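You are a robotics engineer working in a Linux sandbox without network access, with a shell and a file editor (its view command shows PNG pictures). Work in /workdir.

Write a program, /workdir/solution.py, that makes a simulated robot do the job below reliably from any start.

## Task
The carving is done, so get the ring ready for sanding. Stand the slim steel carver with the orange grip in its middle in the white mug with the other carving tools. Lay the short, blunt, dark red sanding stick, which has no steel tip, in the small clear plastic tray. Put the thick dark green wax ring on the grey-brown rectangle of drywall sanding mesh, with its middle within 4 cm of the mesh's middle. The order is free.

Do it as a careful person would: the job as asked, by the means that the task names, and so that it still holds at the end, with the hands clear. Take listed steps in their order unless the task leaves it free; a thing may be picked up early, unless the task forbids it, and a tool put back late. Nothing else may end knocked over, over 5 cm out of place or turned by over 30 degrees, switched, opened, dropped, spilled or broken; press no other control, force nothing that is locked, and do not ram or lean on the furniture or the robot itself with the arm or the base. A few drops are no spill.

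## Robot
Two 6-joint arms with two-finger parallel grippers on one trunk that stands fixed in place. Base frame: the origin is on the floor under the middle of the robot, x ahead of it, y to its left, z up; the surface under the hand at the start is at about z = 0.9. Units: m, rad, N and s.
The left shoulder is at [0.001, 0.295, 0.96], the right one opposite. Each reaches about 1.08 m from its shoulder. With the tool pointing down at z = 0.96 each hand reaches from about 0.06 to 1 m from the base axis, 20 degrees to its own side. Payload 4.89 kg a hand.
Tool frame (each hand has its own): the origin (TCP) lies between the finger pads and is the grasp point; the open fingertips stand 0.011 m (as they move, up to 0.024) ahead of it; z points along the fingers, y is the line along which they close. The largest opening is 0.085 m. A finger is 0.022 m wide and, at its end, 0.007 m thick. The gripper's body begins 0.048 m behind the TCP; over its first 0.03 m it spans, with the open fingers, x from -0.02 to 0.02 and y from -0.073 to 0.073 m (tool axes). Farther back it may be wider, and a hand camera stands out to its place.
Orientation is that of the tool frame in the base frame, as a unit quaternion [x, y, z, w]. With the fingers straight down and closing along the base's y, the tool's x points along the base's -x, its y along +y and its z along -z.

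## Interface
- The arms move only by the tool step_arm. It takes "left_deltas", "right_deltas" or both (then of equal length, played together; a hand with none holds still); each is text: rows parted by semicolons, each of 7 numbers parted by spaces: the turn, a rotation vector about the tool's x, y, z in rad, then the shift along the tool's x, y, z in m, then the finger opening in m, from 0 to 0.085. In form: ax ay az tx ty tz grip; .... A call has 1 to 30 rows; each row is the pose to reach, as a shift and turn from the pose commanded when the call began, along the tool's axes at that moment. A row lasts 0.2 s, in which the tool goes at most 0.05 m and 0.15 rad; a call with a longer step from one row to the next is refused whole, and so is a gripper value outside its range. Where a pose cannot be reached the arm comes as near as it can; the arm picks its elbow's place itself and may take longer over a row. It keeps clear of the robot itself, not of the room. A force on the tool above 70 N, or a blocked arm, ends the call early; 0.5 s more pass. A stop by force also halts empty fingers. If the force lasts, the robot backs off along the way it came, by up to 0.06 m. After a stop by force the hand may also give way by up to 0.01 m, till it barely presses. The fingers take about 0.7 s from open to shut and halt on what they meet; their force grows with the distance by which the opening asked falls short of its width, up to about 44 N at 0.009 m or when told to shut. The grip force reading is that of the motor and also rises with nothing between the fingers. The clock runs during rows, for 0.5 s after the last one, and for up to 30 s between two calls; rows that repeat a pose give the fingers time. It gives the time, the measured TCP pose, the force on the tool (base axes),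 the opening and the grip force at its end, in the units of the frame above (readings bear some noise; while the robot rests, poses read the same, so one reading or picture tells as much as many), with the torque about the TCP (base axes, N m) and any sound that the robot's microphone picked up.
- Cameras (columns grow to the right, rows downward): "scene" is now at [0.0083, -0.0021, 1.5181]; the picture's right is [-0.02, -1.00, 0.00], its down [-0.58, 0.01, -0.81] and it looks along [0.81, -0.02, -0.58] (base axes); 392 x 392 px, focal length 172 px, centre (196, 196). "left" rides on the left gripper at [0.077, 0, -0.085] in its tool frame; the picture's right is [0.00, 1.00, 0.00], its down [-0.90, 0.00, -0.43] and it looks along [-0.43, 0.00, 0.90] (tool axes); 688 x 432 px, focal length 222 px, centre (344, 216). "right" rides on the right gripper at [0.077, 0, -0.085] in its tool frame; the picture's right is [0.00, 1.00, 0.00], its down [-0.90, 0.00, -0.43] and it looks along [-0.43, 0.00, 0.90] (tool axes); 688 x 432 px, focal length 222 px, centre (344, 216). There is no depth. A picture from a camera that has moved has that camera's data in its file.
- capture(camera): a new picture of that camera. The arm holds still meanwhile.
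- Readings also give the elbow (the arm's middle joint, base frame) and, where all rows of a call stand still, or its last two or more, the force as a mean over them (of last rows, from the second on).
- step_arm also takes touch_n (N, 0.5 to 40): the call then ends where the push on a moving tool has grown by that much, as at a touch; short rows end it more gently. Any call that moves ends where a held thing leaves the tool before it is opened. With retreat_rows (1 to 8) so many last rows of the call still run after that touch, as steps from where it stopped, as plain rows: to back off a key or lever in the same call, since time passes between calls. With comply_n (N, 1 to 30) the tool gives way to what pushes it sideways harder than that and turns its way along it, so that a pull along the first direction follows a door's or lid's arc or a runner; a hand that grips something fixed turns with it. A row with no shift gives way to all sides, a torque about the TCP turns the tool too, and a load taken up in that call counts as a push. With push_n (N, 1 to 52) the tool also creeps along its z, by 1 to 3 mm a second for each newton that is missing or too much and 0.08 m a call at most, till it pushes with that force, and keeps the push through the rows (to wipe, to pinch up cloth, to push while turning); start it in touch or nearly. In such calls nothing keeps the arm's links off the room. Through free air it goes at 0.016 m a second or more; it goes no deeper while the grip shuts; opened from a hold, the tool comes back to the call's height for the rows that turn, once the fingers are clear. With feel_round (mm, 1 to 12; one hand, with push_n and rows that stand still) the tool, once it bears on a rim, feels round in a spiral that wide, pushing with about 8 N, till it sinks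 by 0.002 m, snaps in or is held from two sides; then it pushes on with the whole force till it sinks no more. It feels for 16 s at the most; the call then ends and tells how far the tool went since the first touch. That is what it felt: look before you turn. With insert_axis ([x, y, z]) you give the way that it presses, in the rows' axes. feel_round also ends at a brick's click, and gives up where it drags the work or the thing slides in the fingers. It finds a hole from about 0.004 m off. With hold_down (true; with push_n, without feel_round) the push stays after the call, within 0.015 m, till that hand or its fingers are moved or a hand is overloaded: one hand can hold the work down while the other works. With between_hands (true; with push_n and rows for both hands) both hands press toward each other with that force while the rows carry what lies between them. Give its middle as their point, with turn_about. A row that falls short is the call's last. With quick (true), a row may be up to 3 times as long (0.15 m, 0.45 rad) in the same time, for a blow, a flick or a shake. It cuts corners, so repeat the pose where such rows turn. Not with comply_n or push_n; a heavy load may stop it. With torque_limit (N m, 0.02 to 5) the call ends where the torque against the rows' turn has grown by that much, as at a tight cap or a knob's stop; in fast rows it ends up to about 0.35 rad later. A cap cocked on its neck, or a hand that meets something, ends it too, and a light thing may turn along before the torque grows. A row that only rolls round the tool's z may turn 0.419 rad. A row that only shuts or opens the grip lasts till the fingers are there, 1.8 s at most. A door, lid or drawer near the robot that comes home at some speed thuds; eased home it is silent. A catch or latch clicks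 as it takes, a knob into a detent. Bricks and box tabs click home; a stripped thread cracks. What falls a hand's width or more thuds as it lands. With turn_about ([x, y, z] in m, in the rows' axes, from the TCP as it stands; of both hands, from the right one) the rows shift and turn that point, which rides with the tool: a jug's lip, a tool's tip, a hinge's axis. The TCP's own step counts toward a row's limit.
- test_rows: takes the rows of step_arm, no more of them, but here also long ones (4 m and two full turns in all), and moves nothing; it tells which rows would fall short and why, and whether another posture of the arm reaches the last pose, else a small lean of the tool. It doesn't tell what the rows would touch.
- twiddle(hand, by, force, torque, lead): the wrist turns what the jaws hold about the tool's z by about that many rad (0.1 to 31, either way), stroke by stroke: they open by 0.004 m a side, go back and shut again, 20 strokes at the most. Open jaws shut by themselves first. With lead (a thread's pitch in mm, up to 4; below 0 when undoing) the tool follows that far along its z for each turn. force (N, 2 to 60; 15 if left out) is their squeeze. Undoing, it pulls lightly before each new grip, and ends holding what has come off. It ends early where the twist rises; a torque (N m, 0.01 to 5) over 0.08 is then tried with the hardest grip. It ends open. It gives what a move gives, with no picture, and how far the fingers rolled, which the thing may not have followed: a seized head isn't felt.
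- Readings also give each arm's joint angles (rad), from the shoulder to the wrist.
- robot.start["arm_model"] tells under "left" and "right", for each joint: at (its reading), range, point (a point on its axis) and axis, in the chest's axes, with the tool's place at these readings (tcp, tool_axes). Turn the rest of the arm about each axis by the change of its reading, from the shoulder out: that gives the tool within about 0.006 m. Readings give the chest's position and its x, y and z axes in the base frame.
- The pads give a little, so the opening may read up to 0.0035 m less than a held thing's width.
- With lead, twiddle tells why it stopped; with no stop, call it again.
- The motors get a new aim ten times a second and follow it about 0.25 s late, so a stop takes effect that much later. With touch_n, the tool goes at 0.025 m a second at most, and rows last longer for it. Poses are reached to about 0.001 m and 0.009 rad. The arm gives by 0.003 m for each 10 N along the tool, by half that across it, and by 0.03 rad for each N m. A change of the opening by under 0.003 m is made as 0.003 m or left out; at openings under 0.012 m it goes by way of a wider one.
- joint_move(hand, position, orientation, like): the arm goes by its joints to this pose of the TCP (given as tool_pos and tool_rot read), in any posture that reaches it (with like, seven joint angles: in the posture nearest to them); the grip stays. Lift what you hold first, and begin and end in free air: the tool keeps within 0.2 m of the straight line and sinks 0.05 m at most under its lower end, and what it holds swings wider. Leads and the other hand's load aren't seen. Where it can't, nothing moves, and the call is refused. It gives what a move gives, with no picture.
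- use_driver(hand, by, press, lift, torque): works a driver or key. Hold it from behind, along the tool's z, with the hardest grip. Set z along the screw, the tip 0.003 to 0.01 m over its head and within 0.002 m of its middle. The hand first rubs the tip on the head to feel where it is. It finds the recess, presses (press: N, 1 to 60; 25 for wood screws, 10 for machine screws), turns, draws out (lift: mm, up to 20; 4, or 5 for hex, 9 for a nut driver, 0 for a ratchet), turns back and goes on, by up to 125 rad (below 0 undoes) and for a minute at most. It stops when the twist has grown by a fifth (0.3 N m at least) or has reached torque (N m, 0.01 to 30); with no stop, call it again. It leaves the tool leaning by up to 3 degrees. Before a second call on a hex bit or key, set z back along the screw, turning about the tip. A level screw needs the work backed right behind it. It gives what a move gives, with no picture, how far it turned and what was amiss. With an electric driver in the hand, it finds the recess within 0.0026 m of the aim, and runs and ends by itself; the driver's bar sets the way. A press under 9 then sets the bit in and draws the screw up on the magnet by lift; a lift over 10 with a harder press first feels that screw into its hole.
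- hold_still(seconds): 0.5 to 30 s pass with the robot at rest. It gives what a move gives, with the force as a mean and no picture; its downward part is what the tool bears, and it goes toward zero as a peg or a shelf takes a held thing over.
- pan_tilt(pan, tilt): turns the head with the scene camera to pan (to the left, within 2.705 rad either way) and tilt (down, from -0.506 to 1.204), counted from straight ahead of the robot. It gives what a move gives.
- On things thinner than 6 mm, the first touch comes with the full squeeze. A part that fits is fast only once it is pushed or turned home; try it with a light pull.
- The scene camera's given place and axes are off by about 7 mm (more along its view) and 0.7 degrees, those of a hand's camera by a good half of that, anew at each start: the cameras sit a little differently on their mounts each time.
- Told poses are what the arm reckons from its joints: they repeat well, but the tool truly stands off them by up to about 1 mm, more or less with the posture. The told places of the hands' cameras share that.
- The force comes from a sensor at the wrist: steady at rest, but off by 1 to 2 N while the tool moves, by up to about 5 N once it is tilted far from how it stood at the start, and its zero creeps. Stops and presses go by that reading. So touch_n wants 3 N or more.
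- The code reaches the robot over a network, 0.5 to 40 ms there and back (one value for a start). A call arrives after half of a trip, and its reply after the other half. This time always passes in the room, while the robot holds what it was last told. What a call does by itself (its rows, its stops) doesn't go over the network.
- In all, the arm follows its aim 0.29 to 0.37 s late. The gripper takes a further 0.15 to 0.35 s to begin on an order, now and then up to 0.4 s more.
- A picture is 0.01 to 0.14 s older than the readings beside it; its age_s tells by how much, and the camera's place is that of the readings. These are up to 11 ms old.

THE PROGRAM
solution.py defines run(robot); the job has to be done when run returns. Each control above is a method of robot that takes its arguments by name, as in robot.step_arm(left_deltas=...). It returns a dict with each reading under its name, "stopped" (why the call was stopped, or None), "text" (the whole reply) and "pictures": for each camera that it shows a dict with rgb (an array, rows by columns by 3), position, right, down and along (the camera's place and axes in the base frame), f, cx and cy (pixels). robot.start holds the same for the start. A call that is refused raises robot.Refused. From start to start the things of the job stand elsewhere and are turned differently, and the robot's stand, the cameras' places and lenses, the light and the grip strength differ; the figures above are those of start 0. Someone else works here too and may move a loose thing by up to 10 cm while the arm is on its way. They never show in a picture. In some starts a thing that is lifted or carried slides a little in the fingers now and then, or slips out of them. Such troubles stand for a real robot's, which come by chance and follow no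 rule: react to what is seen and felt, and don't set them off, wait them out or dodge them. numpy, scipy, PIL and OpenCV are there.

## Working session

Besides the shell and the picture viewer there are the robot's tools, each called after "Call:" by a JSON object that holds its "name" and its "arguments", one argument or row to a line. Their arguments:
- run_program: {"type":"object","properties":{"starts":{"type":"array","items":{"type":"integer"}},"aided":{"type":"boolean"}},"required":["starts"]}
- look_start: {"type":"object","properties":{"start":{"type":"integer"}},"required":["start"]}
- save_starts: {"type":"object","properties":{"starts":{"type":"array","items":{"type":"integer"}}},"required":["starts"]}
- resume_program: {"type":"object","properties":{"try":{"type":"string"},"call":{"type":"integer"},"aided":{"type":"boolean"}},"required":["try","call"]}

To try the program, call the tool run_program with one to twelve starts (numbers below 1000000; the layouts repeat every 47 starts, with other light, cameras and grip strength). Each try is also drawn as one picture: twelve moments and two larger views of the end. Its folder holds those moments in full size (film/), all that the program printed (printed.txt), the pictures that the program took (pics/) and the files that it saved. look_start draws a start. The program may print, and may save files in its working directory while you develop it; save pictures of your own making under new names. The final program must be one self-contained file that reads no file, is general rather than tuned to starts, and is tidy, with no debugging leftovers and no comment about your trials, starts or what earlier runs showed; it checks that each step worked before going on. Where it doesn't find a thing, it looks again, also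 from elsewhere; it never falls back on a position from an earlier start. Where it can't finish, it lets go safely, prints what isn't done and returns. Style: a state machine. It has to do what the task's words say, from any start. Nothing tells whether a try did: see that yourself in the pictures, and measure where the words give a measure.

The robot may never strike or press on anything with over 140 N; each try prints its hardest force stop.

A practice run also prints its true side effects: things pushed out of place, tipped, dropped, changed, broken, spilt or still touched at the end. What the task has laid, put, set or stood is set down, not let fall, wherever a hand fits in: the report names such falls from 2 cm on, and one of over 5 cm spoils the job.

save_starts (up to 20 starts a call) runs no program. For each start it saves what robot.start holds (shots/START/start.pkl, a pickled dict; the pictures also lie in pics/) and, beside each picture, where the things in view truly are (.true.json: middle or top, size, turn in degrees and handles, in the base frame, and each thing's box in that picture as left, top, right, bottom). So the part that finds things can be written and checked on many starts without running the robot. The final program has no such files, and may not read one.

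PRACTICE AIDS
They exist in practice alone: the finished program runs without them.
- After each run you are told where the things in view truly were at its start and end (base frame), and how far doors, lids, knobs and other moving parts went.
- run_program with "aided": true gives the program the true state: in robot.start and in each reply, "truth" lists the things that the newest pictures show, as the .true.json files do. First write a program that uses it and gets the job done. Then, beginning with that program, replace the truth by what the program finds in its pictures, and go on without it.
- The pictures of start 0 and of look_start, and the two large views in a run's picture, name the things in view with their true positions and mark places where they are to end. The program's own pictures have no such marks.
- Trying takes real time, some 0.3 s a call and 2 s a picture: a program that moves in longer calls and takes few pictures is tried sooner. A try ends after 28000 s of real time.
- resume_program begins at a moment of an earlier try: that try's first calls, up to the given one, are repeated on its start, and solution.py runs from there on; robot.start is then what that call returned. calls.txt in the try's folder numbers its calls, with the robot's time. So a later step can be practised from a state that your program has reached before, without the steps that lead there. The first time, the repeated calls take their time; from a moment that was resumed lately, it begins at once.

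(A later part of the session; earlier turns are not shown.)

```bash
cd /workdir; cat dev/p2_vision.py
```

```text
# ------------------------------------------------------------------------------------ pictures

LENS = shift(0.077, 0, -0.085) @ turn("y", -0.4445) @ turn("z", np.pi / 2)     # in the tool frame


def blur(layer, sigma):
    return cv2.GaussianBlur(layer, (0, 0), sigma)


def ramp(value, zero, one):
    return np.clip((value - zero) / (one - zero), 0, 1)


def lookup(layer, pixels):
    """A picture layer's values at these pixels; zero outside the picture."""
    return ndimage.map_coordinates(layer, [pixels[..., 1], pixels[..., 0]], np.float32, order=1)


def astride(pixels, onward, reach):
    """The pixels just inside and just outside an outline that runs anticlockwise."""
    inward = reach * unit(onward - pixels + 1e-9)[..., ::-1] * [1, -1]
    return pixels + inward, pixels - inward


def climb(score, pose, steps, halvings=4):
    """Raise a pose's score by ever smaller shifts along, and turns about, its own axes."""
    steps = np.array(steps, float)
    for _ in range(40):
        x, y, z, a, b, c = grid(*[[0, -step, step] if step else [0] for step in steps])
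        poses = pose @ shift(x, y, z) @ turn("x", a) @ turn("y", b) @ turn("z", c)
        best = score(poses).argmax()
        pose = poses[best]
        if best == 0:
            steps, halvings = steps / 2, halvings - 1
        if halvings < 0:
            break
    return pose


class Camera:
    """A hand camera. How it sits on its mount is measured from where it sees the open fingers."""

    PAD = np.array([[-0.011, 0, -0.03], [-0.011, 0, -0.005], [-0.007, 0, 0], [0.007, 0, 0],
                    [0.01, 0.001, -0.0012], [0.01, 0.006, -0.0012],
                    [0.011, 0.0075, -0.004], [0.011, 0.0075, -0.008]])    # edges, two points each

    def __init__(self, data):
        self.focal, self.centre = data["f"], np.array([data["cx"], data["cy"]]) - 0.5
        self.mount = np.eye(4)
        self.contrast = 0.0     # of the faintest finger edge at the last calibration
        self.backdrop = 0.0     # the most colour seen at each pixel; the fingers have none

    def pixels(self, points):
        """Where points given in the camera's own frame are seen."""
        return self.focal * points[..., :2] / np.maximum(points[..., 2:], 1e-3) + self.centre

    def calibrate(self, rgb):
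        """Add a picture taken with the fingers wide open, and fit their edges anew."""
        colour = blur(rgb[..., 1].astype(np.float32) - rgb[..., 2], 0.8)
        self.backdrop = np.maximum(self.backdrop, colour)
        pad = self.PAD + [0, WIDE_OPEN / 2, fingertip_z(WIDE_OPEN) - 0.0003]
        ends = np.vstack([pad[::-1], pad * [1, -1, 1]])
        edges = np.linspace(ends[0::2], ends[1::2], 7)

        def contrasts(tools, reach):
            inside, outside = astride(*(self.pixels(apply(tools, points.reshape(-1, 3)))
                                        for points in (edges[:-1], edges[1:])), reach)
            return np.tanh((lookup(self.backdrop, outside) - lookup(self.backdrop, inside)) / 30)

        tools = shift(*grid(*[np.arange(-0.016, 0.017, 0.002)] * 3)) @ np.linalg.inv(LENS)
        tool = climb(lambda t: contrasts(t, 1).sum(-1), tools[contrasts(tools, 3).sum(-1).argmax()],
                     [0.001, 0.001, 0.001, 0, 0, 0.005])
        self.mount = np.linalg.inv(tool @ LENS)
        self.contrast = contrasts(tool, 2).reshape(6, -1).mean(0).min()


class Picture:
    """A picture as layers that tell how much redder, bluer and lighter than the bench it is."""

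    def __init__(self, camera, data, gap, load=None):
        self.camera, self.gap, self.load = camera, gap, load
        self.told = shift(*data["position"])
        self.told[:3, :3] = np.column_stack([data["right"], data["down"], data["along"]])
        self.tool = self.told @ np.linalg.inv(LENS)
        red, green, blue = cv2.split(np.log(blur(data["rgb"].astype(np.float32), 0.7) + 4))
        red, blue = red - green, blue - green
        bench = (red + blue < -0.3) & (blue < red) & (red < 0.03) & (green > 4.3)
        self.red, self.blue, self.light = (
            layer - (np.median(layer[bench]) if bench.mean() > 0.01 else usual)
            for layer, usual in ((red, -0.1), (blue, -0.35), (green, 5.0)))

    @cached_property
    def pose(self):
        return self.told @ self.camera.mount

    def pixels(self, points):
        return self.camera.pixels((points - place_of(self.pose)) @ self.pose[:3, :3])

    def read(self, layer, points):
        return lookup(layer, self.pixels(points))

    def cover(self, bodies, margin):
        """A layer that is one where any of the convex bodies is seen, and a margin round them."""
        mask = np.zeros(self.light.shape, np.float32)
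        for points in bodies:
            hull = cv2.convexHull(np.clip(self.pixels(points), -3e4, 3e4).round().astype(np.int32))
            cv2.fillConvexPoly(mask, hull, 1)
        return cv2.dilate(mask, np.ones((2 * margin + 1,) * 2))

    @cached_property
    def past_hand(self):
        """A layer that is one where the hand is not in the way."""
        y, tip = self.gap / 2, fingertip_z(self.gap)
        pad = box(0.022, 0.0075, tip - 0.038, tip - 0.001) + [0, y + 0.00375, 0]
        back = box(0.014, 0.006, tip - 0.04, tip - 0.006) + [0, y + 0.011, 0]
        joint = box(0.028, 0.027, tip - 0.055, tip - 0.04) + [0, y + 0.016, 0]
        palm = box(0.046, 0.136, -0.1, -0.066 - 0.27 * self.gap)
        side = [pad, np.vstack([back, joint[joint[:, 1] < y + 0.01] + [0, 0.015, 0]]),
                np.vstack([joint, np.maximum(palm, [-1, 0.006, -1])])]
        bodies = [*side, *(body * [1, -1, 1] for body in side), box(0.04, 0.075, -0.1, -0.056)]
        return 1 - self.cover([apply(self.tool, body) for body in bodies], 2)

    @cached_property
    def in_view(self):
        """A layer that is one where neither the hand nor its load is in the way."""
        if self.load is None:
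            return self.past_hand
        corners = self.load[:, None, :3] + self.load[:, None, 3:] * box(2, 2, -1, 1)
        return self.past_hand * (1 - self.cover([apply(self.tool, corners.reshape(-1, 3))], 3))

    def coloured(self, red, blue, slack, light=(-9, 9)):
        """A layer that is one within these ranges and fades to zero outside them."""
        ranges = (self.red, *red, slack), (self.blue, *blue, slack), (self.light, *light, 0.25)
        return np.prod([ramp(layer, low - fade, low) * ramp(layer, high + fade, high)
                        for layer, low, high, fade in ranges], 0)

    @cached_property
    def bench(self):
        """A layer that is one on the bare bench top."""
        return self.coloured((-0.22, 0.06), (-0.12, 0.1), 0.03, (-0.8, 9))

    @cached_property
    def ground(self):
        """A layer that is one on the bench top, also where mesh or clear plastic lies on it."""
        return self.coloured((-0.22, 0.16), (-0.12, 0.19), 0.03, (-0.9, 9))


# -------------------------------------------------------------------------------------- things
# A thing's frame has its origin on the support under its middle, and x along its length.

class Shape:
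    """An upright block or, without a width, a cylinder, whose outline is fitted to pictures."""

    def __init__(self, length, width=None, bottom=0.0, top=0.0, wall=0.0):
        self.round = width is None
        self.length, self.width, self.bottom, self.top = length, width or length, bottom, top
        if self.round:
            self.corners = np.vstack([circle(length / 2, bottom), circle(length / 2, top)])
            self.rim, self.normals = circle(length / 2, 0, 32), circle(1, 0, 32)
            self.face = self.core = circle((length - wall) / 2, top, 16)
        else:
            self.corners = box(length, width, bottom, top)
            sides = turn("z", np.arange(4) * np.pi / 2)
            square = apply(sides, np.linspace([1, -0.65, 0], [1, 0.65, 0], 8)).reshape(-1, 3)
            self.rim = square * [length / 2, width / 2, 0]
            self.normals = np.repeat(sides[:, :3, 0], 8, 0)
            self.face = np.stack(grid(np.linspace(-0.38, 0.38, 7) * length,
                                      np.linspace(-0.27, 0.27, 3) * width, (bottom + top) / 2), -1)
            self.core = self.face.mean(0, keepdims=True)

    def probes(self, picture, poses, reach):
        """Pixels just inside and just outside the outline."""
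        points = apply(poses, self.rim)
        normals, up = self.normals @ np.swapaxes(poses[..., :3, :3], -1, -2), poses[..., None, :3, 2]
        facing = ((place_of(picture.pose) - points) * normals).sum(-1, keepdims=True) > 0
        points = points + np.where(facing, self.bottom, self.top) * up
        return astride(picture.pixels(points),
                       picture.pixels(points + 1e-3 * np.cross(up, normals)), reach)

    def contrasts(self, look, poses, reach):
        """The step in tone at each point of the outline, and whether that point is in view."""
        inside, outside = self.probes(look.picture, poses, reach)
        return (np.tanh(lookup(look.tone, inside) - lookup(look.tone, outside)),
                lookup(look.in_view, inside) * lookup(look.in_view, outside))

    def fit(self, look, poses, reach):
        steps, seen = self.contrasts(look, poses, reach)
        return ((steps - 0.1) * seen).mean(-1)

    def guesses(self, look, near, within):
        """The few poses on a grid round a place that fit best."""
        x, y = grid(*[np.arange(-within, within, min(self.width / 4, self.length / 14))] * 2)
        spots = np.column_stack([x, y, np.zeros_like(x)])[np.hypot(x, y) < within] + near
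        colour = partial(look.picture.read, look.colour * look.in_view)
        spots = spots[colour(spots[:, None] + self.core).mean(-1) > 0.3]
        yaws = [0] if self.round else np.radians(np.arange(0, 180, 7.5))
        poses = (shift(*spots.T)[:, None] @ turn("z", yaws)).reshape(-1, 4, 4)
        poses = poses[colour(apply(poses, self.face[::2])).mean(-1) > 0.3]
        fits = np.concatenate([self.fit(look, part, 3) * colour(apply(part, self.face)).mean(-1)
                               for part in np.array_split(poses, len(poses) // 4000 + 1)])
        for _ in range(6):
            if len(poses):
                best = poses[fits.argmax()]
                yield best
                others = apart(poses, best) > self.length / 3
                poses, fits = poses[others], fits[others]

    def settle(self, look, pose):
        """The pose nearby that fits best."""
        for reach, step in ((self.length * 30 + 1, self.length / 25), (1.2, 0.001)):
            steps = [step, step, 0, 0, 0, 0 if self.round else 2 * step / self.length]
            pose = climb(partial(self.fit, look, reach=reach), pose, steps, halvings=2)
        return pose

    def judge(self, look, pose):
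        """A sighting, scored by all sides of the outline, the colour within and the ground round."""
        steps, seen = self.contrasts(look, pose, 3)
        steps = np.maximum(steps, self.contrasts(look, pose, 1.3)[0])
        found, seen = (ramp(steps, 0.1, 0.45) * seen).reshape(4, -1), seen.reshape(4, -1)
        outline = (found.sum() / (seen.sum() + 1e-6)
                   * np.sqrt(((found.sum(1) + 1.5) / (seen.sum(1) + 1.5)).min()))
        colour = look.share(look.colour, look.picture.pixels(apply(pose, self.face)))
        ground = look.share(look.ground, self.probes(look.picture, pose, 5)[1])
        return Sighting(outline * ramp(colour, 0.1, 0.7) * ramp(ground, 0.1, 0.6), seen.mean(), pose)


class Sighting(NamedTuple):
    score: float        # from 0 to 1
    seen: float         # the share of the outline that is in view
    pose: np.ndarray

    @property
    def weight(self):
        return self.score * ramp(self.seen, 0.3, 0.85)


class Look(NamedTuple):
    """The layers of a picture by which one thing is known."""

    picture: Picture
    in_view: np.ndarray
    colour: np.ndarray      # one where the colour is the thing's
    tone: np.ndarray        # steps up by about one from outside its outline to inside
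    ground: np.ndarray      # one on what it may lie on

    def share(self, layer, pixels):
        """A layer's mean over those of the pixels that are in view."""
        seen = lookup(self.in_view, pixels)
        return (lookup(layer, pixels) * seen).sum() / (seen.sum() + 1e-6)


class Thing:
    name = None
    shapes = ()         # one for each way in which it may lie
    levels = (0.0,)     # heights over the bench at which it is looked for

    def layers(self, picture):
        """The colour, tone and ground of its Look."""
        raise NotImplementedError

    def likeness(self, look, pose):
        """From 0 to 1, by whatever else tells it from things of its size and colour."""
        return 1.0

    @property
    def outline(self):
        return self.shapes[0].corners

    def edge_points(self):
        """Points along its sides, for keeping clear of it."""
        top = self.outline[self.outline[:, 2] == self.outline[:, 2].max()]
        top = top[np.argsort(np.arctan2(top[:, 1], top[:, 0]))]
        edge = np.linspace(top, np.roll(top, 1, 0), 96 // len(top)).reshape(-1, 3)
        return np.vstack([edge * [1, 1, share] for share in (0.4, 0.7, 1)])

    def change(self, old, new):
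        """The least move that takes the thing from one pose to another."""
        spin = (yaw_of(new) - yaw_of(old) + np.pi / 2) % np.pi - np.pi / 2
        return shift(*place_of(new)) @ turn("z", spin) @ shift(*-place_of(old))

    def look(self, picture):
        return Look(picture, picture.in_view, *self.layers(picture))

    def find(self, picture, near, within):
        """Its sightings round a place, the weightiest first."""
        look = self.look(picture)
        sightings = [shape.judge(look, shape.settle(look, guess))
                     for shape in self.shapes for guess in shape.guesses(look, near, within)]
        return sorted((s._replace(score=s.score * self.likeness(look, s.pose)) for s in sightings),
                      key=lambda s: -s.weight)

    def confirm(self, picture, pose):
        """Its sighting at about this pose, where the hand may hide much of it."""
        look = self.look(picture)
        return max((shape.judge(look, shape.settle(look, pose)) for shape in self.shapes),
                   key=lambda s: s.score)

    def triangulate(self, pictures, poses):
        """Its pose, with height and slope, from where two pictures put it if it lay level."""
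        middle = self.outline.mean(0)
        eyes = np.array([place_of(picture.pose) for picture in pictures])
        rays = unit(place_of(np.array(poses)) + middle - eyes)
        across = np.eye(3) - rays[:, :, None] * rays[:, None]
        hold = 0.01 * np.eye(3)
        point = np.linalg.solve(across.sum(0) + hold, np.einsum("nij,nj->i", across, eyes)
                                + hold @ (place_of(poses[0]) + middle))
        level = shift(*(point - middle)) @ turn("z", yaw_of(poses[0]))
        if self.shapes[0].round:
            return level
        looks = [self.look(picture) for picture in pictures]

        def score(poses, reach):
            fits = [sum(shape.fit(look, poses, reach) for look in looks) for shape in self.shapes]
            return np.max(fits, 0) - 0.3 * np.abs(poses[:, 2, 0])

        rough = climb(partial(score, reach=3), level, [0.002, 0.002, 0.004, 0, 0.16, 0.04], 2)
        return climb(partial(score, reach=1.2), rough, [0.0005, 0.0005, 0.001, 0, 0.04, 0.01], 2)

    def between_fingers(self, held):
        """Its pose in the tool frame once the closing fingers have centred and squared it."""
        middle = self.outline.mean(0)
        up = unit(held[:3, 2] * [1, 0, 1])
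        pose = shift(*apply(held, middle[None])[0] * [1, 0, 1])
        pose[:3, :3] = np.column_stack([np.cross([0, 1, 0], up), [0, 1, 0], up])
        return pose @ shift(*-middle)

    def in_hand(self, picture, held):
        """Its pose in the tool frame after the likeliest slide from held: short and downward."""
        look = Look(picture, picture.past_hand, *self.layers(picture))
        shape = min(self.shapes, key=lambda shape: abs(shape.width - picture.gap))
        pads = shift(z=fingertip_z(picture.gap) - 0.005)
        pivot = shift(*place_of(np.linalg.inv(held) @ pads))
        down = -(picture.tool @ held)[2, :3]

        def score(slides):
            poses = picture.tool @ held @ pivot @ slides @ np.linalg.inv(pivot)
            size = np.abs(place_of(slides)).sum(1) + 0.04 * np.abs(slides[:, 0, 2])
            return shape.fit(look, poses, 3) - 14 * size + 7 * place_of(slides) @ down

        x, z, pitch = grid(np.arange(-0.024, 0.025, 0.002), np.arange(-0.012, 0.003, 0.002),
                           np.arange(-0.7, 0.71, 0.07))
        slides = shift(x, 0, z) @ turn("y", pitch)
        slide = climb(score, slides[score(slides).argmax()], [0.001, 0.0005, 0.001, 0, 0.035, 0], 1)
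        return held @ pivot @ slide @ np.linalg.inv(pivot)


class Stick(Thing):
    name = "sanding stick"
    shapes = Shape(0.073, 0.0117, top=0.016), Shape(0.073, 0.0157, top=0.012)
    levels = (0.0, 0.011, 0.022)

    def layers(self, picture):
        return (picture.coloured((0.45, 0.73), (0.14, 0.33), 0.08, (-9, -0.65)),
                picture.red / 0.5, picture.ground)


class Carver(Thing):
    """Known by its grip."""

    name = "carver"
    shapes = (Shape(0.06, 0.0078, bottom=0.002, top=0.005),)
    outline = box(0.151, 0.007, 0, 0.007)
    levels = (0.0, 0.015)

    def layers(self, picture):
        return (picture.coloured((0.42, 0.75), (-0.08, 0.07), 0.06), picture.red / 0.45,
                picture.ground)

    def likeness(self, look, pose):
        """The grip is orange and light, where other handles are red or dark."""
        picture, grip = look.picture, apply(pose, self.shapes[0].face[1::3])
        return (ramp(np.median(picture.read(picture.blue, grip)), 0.12, 0.06)
                * ramp(np.median(picture.read(picture.light, grip)), -1.6, -1.1))

    def area_in_mug(self, picture, mug):
        """How much of the mug's mouth, in square metres, shows the grip's colour."""
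        x, y = grid(*[np.arange(-0.04, 0.04, 0.001)] * 2)
        mouth = np.column_stack([x, y, np.full_like(x, Mug.HEIGHT)])[np.hypot(x, y) < Mug.BORE]
        orange = picture.coloured((0.47, 0.95), (-0.3, 0.07), 0.03, (-2.2, 9))
        orange = cv2.morphologyEx(orange, cv2.MORPH_OPEN, np.ones((2, 2)))
        return 1e-6 * picture.read(orange, apply(mug, mouth)).sum()


class Tray(Thing):
    """Known by the bench looking a little greyer through it."""

    name = "tray"
    shapes = (Shape(0.0897, 0.0595, top=0.02),)
    FLOOR = 0.003

    def layers(self, picture):
        grey, spread = blur(picture.blue, 0.7), partial(cv2.blur, ksize=(151, 151))
        grey -= spread(grey * picture.bench) / (spread(picture.bench) + 1e-3)
        colour = picture.coloured((-0.04, 0.7), (-0.03, 0.38), 0.03, (-1.4, 9))
        return colour * ramp(grey, -0.005, 0.025), np.clip(grey, -0.06, 0.1) / 0.06, picture.bench

    def likeness(self, look, pose):
        clear = look.picture.coloured((-0.05, 0.07), (-0.03, 0.17), 0.02, (-0.7, 9))
        face = look.picture.pixels(apply(pose, self.shapes[0].face))
        return ramp(look.share(clear, face), 0.05, 0.35)


class Mug(Thing):
    name = "mug"
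    RADIUS, BORE, HEIGHT, FLOOR = 0.04, 0.036, 0.096, 0.005
    shapes = (Shape(0.082, top=HEIGHT, wall=0.006),)

    def layers(self, picture):
        return (picture.coloured((0.04, 0.16), (0.2, 0.4), 0.04, (-0.25, 9)),
                np.minimum(picture.blue, 0.3) / 0.17, picture.bench)

    def tools(self, picture, pose):
        """Points, in the mug's frame, on the tools that lean wherever the rim is not white."""
        rim = circle((self.RADIUS + self.BORE) / 2, self.HEIGHT, 120)
        white = self.layers(picture)[0] * picture.in_view
        light = picture.read(picture.light, apply(pose, rim))
        taken = ((picture.read(white, apply(pose, rim)) < 0.3)
                 | (light < ndimage.median_filter(light, 25, mode="wrap") - 0.25))
        tops = rim[taken] * [0.8, 0.8, 1]
        feet = rim[taken] * [-0.8, -0.8, 0] + [0, 0, self.FLOOR]
        shafts = np.linspace(feet, tops + 0.49 * (tops - feet), 50)
        grips = shafts[12:38, :, None] + circle(0.003, 0, 6)
        return np.vstack([shafts.reshape(-1, 3), grips.reshape(-1, 3)])


class Mesh(Thing):
    name = "mesh"
    shapes = (Shape(0.229, 0.092),)

    def layers(self, picture):
        return (picture.coloured((0.05, 0.16), (0.03, 0.23), 0.03, (-0.9, 9)),
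                np.clip(blur(picture.red, 0.8), -0.05, 0.2) / 0.1, picture.bench)


class Ring(Thing):
    name = "ring"
    shapes = (Shape(0.0258, top=0.012, wall=0.004),)

    def layers(self, picture):
        """Seen from straight above, its top may glint white within a thin dark line."""
        green = picture.coloured((-1.5, -0.2), (-0.3, 0.3), 0.12, (-9, -0.9))
        glint = (picture.coloured((-0.3, 0.12), (0.1, 0.38), 0.05)
                 * ramp(cv2.erode(picture.light, np.ones((7, 7))), -0.1, -0.3))
        return (np.maximum(cv2.dilate(green, np.ones((3, 3))), 0.55 * glint),
                -np.exp(picture.light / 2) / 0.25,
                picture.coloured((-0.25, 0.17), (-0.12, 0.4), 0.05, (-0.9, 9)))

    def likeness(self, look, pose):
        """The ground shows through its hole, lighter than its wall."""
        hole, wall = (look.picture.pixels(apply(pose, points))
                      for points in (circle(0.003, 0.006, 8), self.shapes[0].face))
        lighter = look.share(look.picture.light, hole) - look.share(look.picture.light, wall)
        return ramp(look.share(look.ground, hole), 0, 0.5) * ramp(lighter, 0.1, 0.45)

    def in_hand(self, picture, held):
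        """No slide that leaves it in the fingers matters for where it is put."""
        return held

    def neighbours(self, pictures, pose):
        """Points on the brown or red things that all the pictures show next to it."""
        points = apply(pose, np.stack(grid(*[np.arange(-0.07, 0.07, 0.001)] * 2, 0.004), -1))
        brown = [picture.read(ramp(picture.red, 0.1, 0.4) + 1 - picture.in_view, points) > 0.5
                 for picture in pictures]
        points = points[np.all(brown, 0)]
        return np.vstack([points, points + [0, 0, 0.003]])


STICK, CARVER, RING, TRAY, MUG, MESH = THINGS = Stick(), Carver(), Ring(), Tray(), Mug(), Mesh()


class Clutter:
    """The space over the bench through which no picture has yet shown the bench top."""

    LEVELS = np.array([0.003, 0.008, 0.014, 0.021, 0.029, 0.038, 0.048, 0.06, 0.075, 0.09, 0.11])
    OVERHANG = 5        # from this level up, whatever is there has to rest on something

    def __init__(self):
        axes = np.arange(0.1, 1.4, 0.004), np.arange(-0.9, 0.8, 0.004), BENCH_Z + self.LEVELS
        self.cells = np.stack(np.meshgrid(*axes, indexing="ij"), -1)
        self.solid = np.ones(self.cells.shape[:3], bool)
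        self.points = np.zeros((0, 3))

    def carve(self, picture, known):
        """Take out what this picture shows to be free, or to be one of the known things."""
        free = cv2.morphologyEx(picture.bench, cv2.MORPH_CLOSE, np.ones((3, 3)))
        for thing, pose in known.items():
            if thing is MUG:
                away = np.linalg.norm(self.cells[:, :, 0] - place_of(pose), axis=-1)
                self.solid[away < 0.085] = False
            elif apply(np.linalg.inv(picture.pose) @ pose, thing.outline)[:, 2].min() > 0.03:
                cover = picture.cover([apply(pose, thing.outline)], 3)
                free += cover * (picture.light > -0.9) if thing in (TRAY, MESH) else cover
        free = cv2.erode(np.minimum(free, 1) * picture.in_view, np.ones((3, 3)))
        self.solid[self.solid] = picture.read(free, self.cells[self.solid]) < 0.5
        high = self.solid[..., self.OVERHANG - 1:]
        high &= np.logical_and.accumulate(high, axis=-1)
        solid = self.solid & self._behind_bench_edge()[..., None]
        half_width = ndimage.maximum_filter(ndimage.distance_transform_edt(solid.any(-1), 0.004), 5)
        solid &= self.LEVELS < 0.025 + 2 * half_width[..., None]    # narrow things are not tall
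        self.points = self.cells[solid & ~ndimage.binary_erosion(solid)]

    def bare_spots(self):
        """Places with bare bench top all round."""
        bare = ndimage.binary_erosion(~self.solid[..., 0], iterations=7)
        return self.cells[::3, ::3, 0][bare[::3, ::3]]

    def _behind_bench_edge(self):
        """The columns that have bench top between them and both arms' bases."""
        patches = ndimage.label(ndimage.binary_opening(~self.solid[..., 0], iterations=3))[0]
        bench = (patches > 0) & (np.bincount(patches.ravel()) > 1500)[patches]
        behind = np.ones_like(bench)
        for mirror in MIRROR.values():
            x, y = np.moveaxis(self.cells[:, :, 0, :2] - mirror[:2, :3] @ ARM_BASE, -1, 0)
            bearing, distance = (100 * (np.arctan2(y, x) + np.pi)).astype(int), np.hypot(x, y)
            edge = np.full(630, np.inf)
            np.minimum.at(edge, bearing[bench], distance[bench])
            behind &= distance > ndimage.maximum_filter(edge, 3)[bearing]
        return ~ndimage.binary_dilation(~behind & ~bench, iterations=12, mask=~bench)
```

```bash
cd /workdir; cat dev/p3_motion.py
```

```text
# -------------------------------------------------------------------------------------- motion

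class Trouble(Exception):
    """A step did not work."""


class NoWay(Trouble):
    """A move was not begun, for want of reach or room."""


class Arm:
    """One arm with its gripper and camera."""

    ROUTE_ROOM = 0.02

    def __init__(self, robot, hand):
        self.robot, self.hand = robot, hand
        self.reply = robot.start
        self.opening = WIDE_OPEN
        self.load = None        # balls round what is held, in the tool frame
        self.camera = Camera(robot.start["pictures"][hand])

    @property
    def pose(self):
        pose = shift(*self.reply[f"{self.hand}_tool_pos"])
        pose[:3, :3] = Rotation.from_quat(self.reply[f"{self.hand}_tool_rot"]).as_matrix()
        return pose

    @property
    def joints(self):
        return np.delete(self.reply[f"{self.hand}_joint angles"], 2)

    @property
    def gap(self):
        return float(np.clip(self.reply[f"{self.hand}_finger_gap"], 0, WIDE_OPEN))

    def follow(self, poses, **options):
        """Go through the poses, one a row. Gives the reason if the arm was stopped."""
        for first in range(0, len(poses), 30):
            steps = np.linalg.inv(self.pose) @ poses[first:first + 30]
            rows = np.column_stack([Rotation.from_matrix(steps[:, :3, :3]).as_rotvec(),
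                                    place_of(steps), np.full(len(steps), self.opening)])
            text = ";".join(" ".join(f"{value:.5f}" for value in row) for row in rows)
            try:
                self.reply = self.robot.step_arm(**{f"{self.hand}_deltas": text}, **options)
            except self.robot.Refused as refusal:
                raise Trouble(f"a move was refused ({refusal})") from refusal
            if self.reply["stopped"]:
                return self.reply["stopped"]
        return None

    def _line(self, goal, step):
        start = self.pose
        spin = Rotation.from_matrix(start[:3, :3].T @ goal[:3, :3]).as_rotvec()
        way = place_of(goal) - place_of(start)
        count = int(max(np.linalg.norm(way) / step, np.linalg.norm(spin) / 0.08)) + 1
        share = np.arange(1, count + 1)[:, None] / count
        poses = shift(*(place_of(start) + share * way).T)
        poses[:, :3, :3] = start[:3, :3] @ Rotation.from_rotvec(share * spin).as_matrix()
        return poses

    def _run(self, poses):
        """Go through the poses and come to rest."""
        stopped = self.follow(np.concatenate([poses, poses[[-1, -1]]]))
        if stopped:
            raise Trouble(f"the {self.hand} arm was stopped ({stopped})")
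        if np.linalg.norm(place_of(self.pose) - place_of(poses[-1])) > 0.012:
            raise Trouble(f"the {self.hand} arm fell short")

    def glide(self, goal, step=0.015):
        """Go along a straight line."""
        self._run(self._line(goal, step))

    def feel(self, goal, step=0.002, force=3.5):
        """Go slowly along a straight line until something is touched; tells whether it was."""
        return bool(self.follow(self._line(goal, step), touch_n=force))

    def set_opening(self, opening):
        self.opening = float(np.clip(opening, 0, WIDE_OPEN))
        self.follow(np.stack([self.pose] * 3))

    def travel(self, goal, room):
        """Go to a pose by the shortest of several routes that keeps clear of the room."""
        end = joints_for(self.hand, goal)
        if np.isnan(end).any():
            raise NoWay("a pose is out of reach")
        gap = max(self.gap, self.opening)
        at_ends = room.clearance(self.hand, np.stack([self.joints, end]), gap, self.load)
        best, best_slack = None, -np.inf
        for corners in self._routes(goal, end):
            path = self._sample(corners)
            poses = link_frames(self.hand, path)[2]
            wanted = np.full(len(path), self.ROUTE_ROOM)
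            for pose, at_end in zip((self.pose, goal), at_ends):
                away = np.linalg.norm(place_of(poses) - place_of(pose), axis=1)
                wanted = np.minimum(wanted, at_end - 0.003 + 0.15 * away)
            free = room.clearance(self.hand, path, gap, self.load)
            slack = (free - wanted).min()
            if slack > best_slack and (free >= np.minimum(wanted, 0.008) - 0.002).all():
                best, best_slack = poses, slack
            if best_slack >= -0.001:
                break
        if best is None:
            raise NoWay("there is no free route")
        self._run(best[2::3])

    def snap(self):
        data = self.robot.capture(camera=self.hand)["pictures"][self.hand]
        if self.gap > WIDE_OPEN - 0.001 and self.camera.contrast < 0.6:
            self.camera.calibrate(data["rgb"])
        return Picture(self.camera, data, self.gap, self.load)

    def look(self, spot, distance, room, slant=0.0, aside=0.0):
        """Take a picture of a spot from above, slanting outward and aside by about these angles.

        With a load, the hand stays farther off and looks past it.
        """
        away = outward(self.hand, spot)
        empty = self.load is None
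        lean, spin, row, column = grid(np.arange(-0.3, 1.0, 0.1),
                                       np.radians(np.arange(-180, 180, 15)), [0.1, 0.25, 0.4],
                                       0 if empty else [-0.45, 0.45])
        sight = turn("z", np.arctan2(away[1], away[0])) @ turn("x", aside) @ turn("y", -lean)
        poses = (shift(*spot) @ sight @ shift(z=distance + (0 if empty else 0.06)) @ turn("z", spin)
                 @ FINGERS_DOWN @ turn("y", column) @ turn("x", -row) @ np.linalg.inv(LENS))
        effort = np.abs(joints_for(self.hand, poses) - self.joints) @ [1, 1, 0.5, 0.5, 0.5, 0.3]
        costs = 10 * (lean - slant) ** 2 + 0.3 * effort + (1 + poses[:, 2, 2])
        index, _ = rate(self.hand, poses, costs, room, max(self.gap, self.opening), self.load,
                        wanted=0.03)
        if index is None:
            raise NoWay("there is no pose to look from")
        self.travel(poses[index], room)
        return self.snap()

    def _routes(self, goal, end):
        """Corners of routes in joint space: the direct one, then over raised and drawn-in poses."""
        yield [self.joints, end]
        anchors = np.stack([self.pose, link_frames(self.hand, (self.joints + end) / 2)[2], goal])
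        away = outward(self.hand, place_of(anchors))
        for up in (0, 0.02, 0.04, 0.07, 0.1, 0.14, 0.18):
            for back, aside in zip(*grid([0, 0.03, 0.08, 0.16], [0, 0.08, -0.08])):
                offset = [0, 0, up] - back * away + aside * np.cross([0, 0, 1], away)
                vias = joints_for(self.hand, shift(*offset.T) @ anchors)
                for chosen in ([1], [0], [2], [0, 2], [0, 1, 2]):
                    if not np.isnan(vias[chosen]).any():
                        yield [self.joints, *vias[chosen], end]

    def _leg(self, start, end):
        """Joint angles from start to end, the TCP on a straight line if the joints allow it."""
        plain = np.linspace(start, end, 40)
        poses = link_frames(self.hand, plain)[2]
        poses[:, :3, 3] = np.linspace(place_of(poses[0]), place_of(poses[-1]), len(poses))
        straight = np.vstack([start, joints_for(self.hand, poses[1:])])
        return straight if (np.abs(straight - plain) < 0.6).all() else plain

    def _sample(self, corners):
        """Joint angles along a route, three for each row that it takes."""
        fine = np.vstack([self._leg(a, b) for a, b in zip(corners, corners[1:])])
        poses = link_frames(self.hand, fine)[2]
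        steps = np.linalg.inv(poses[:-1]) @ poses[1:]
        rows = np.max([np.linalg.norm(place_of(steps), axis=1) / 0.035,
                       Rotation.from_matrix(steps[:, :3, :3]).magnitude() / 0.125,
                       np.abs(np.diff(fine, axis=0)).max(1) / 0.15], 0)
        rows = np.concatenate([[0], np.cumsum(rows)])
        marks = np.linspace(0, rows[-1], 3 * (int(rows[-1]) + 1) + 1)[1:]
        return np.column_stack([np.interp(marks, rows, column) for column in fine.T])


def rate(hand, poses, costs, room, gap, load=None, ways=(), wanted=0.008, closing_to=None):
    """Add to the candidate poses' costs what they lack in reach and in free room.

    Each of the ways is a shift in the base frame at which a pose has to be feasible as well.
    Fingers that are closing to a smaller gap should catch nothing of the room as they do so.
    Gives the index of the best candidate and its cost, which is infinite if none will do.
    """
    stages = [poses] + [shift(*np.transpose(way)) @ poses for way in ways]
    joints = np.stack([joints_for(hand, stage) for stage in stages])
    costs = (costs + 10 * np.maximum(0, 0.4 - joints[..., 2]).max(0) ** 2
             + 3 * np.maximum(0, np.abs(joints[0, :, 5]) - 2.8))
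    order = np.argsort(costs)[:np.isfinite(costs).sum()]
    best, best_cost = None, np.inf
    for first in range(0, len(order), 40):
        batch = order[first:first + 40]
        if costs[batch[0]] >= best_cost:
            break
        free = room.clearance(hand, joints[:, batch], gap, load, landing=True).min(0)
        totals = np.where(free > 0, costs[batch] + 3 * np.maximum(0, 1 - free / wanted) ** 2,
                          np.inf)
        if closing_to is not None:
            totals += 10 * (room.clearance(hand, joints[0, batch], closing_to, landing=True) < 0)
        if totals.min() < best_cost:
            best, best_cost = batch[totals.argmin()], totals.min()
    return best, best_cost


def above(hand, pose, height):
    """The pose raised, and drawn in toward the arm as far as its reach demands."""
    back = np.arange(0, 0.1, 0.005)[:, None] * outward(hand, place_of(pose))
    poses = shift(*([0, 0, height] - back).T) @ pose
    return poses[np.argmax(joints_for(hand, poses)[:, 2] > 0.2)]
```

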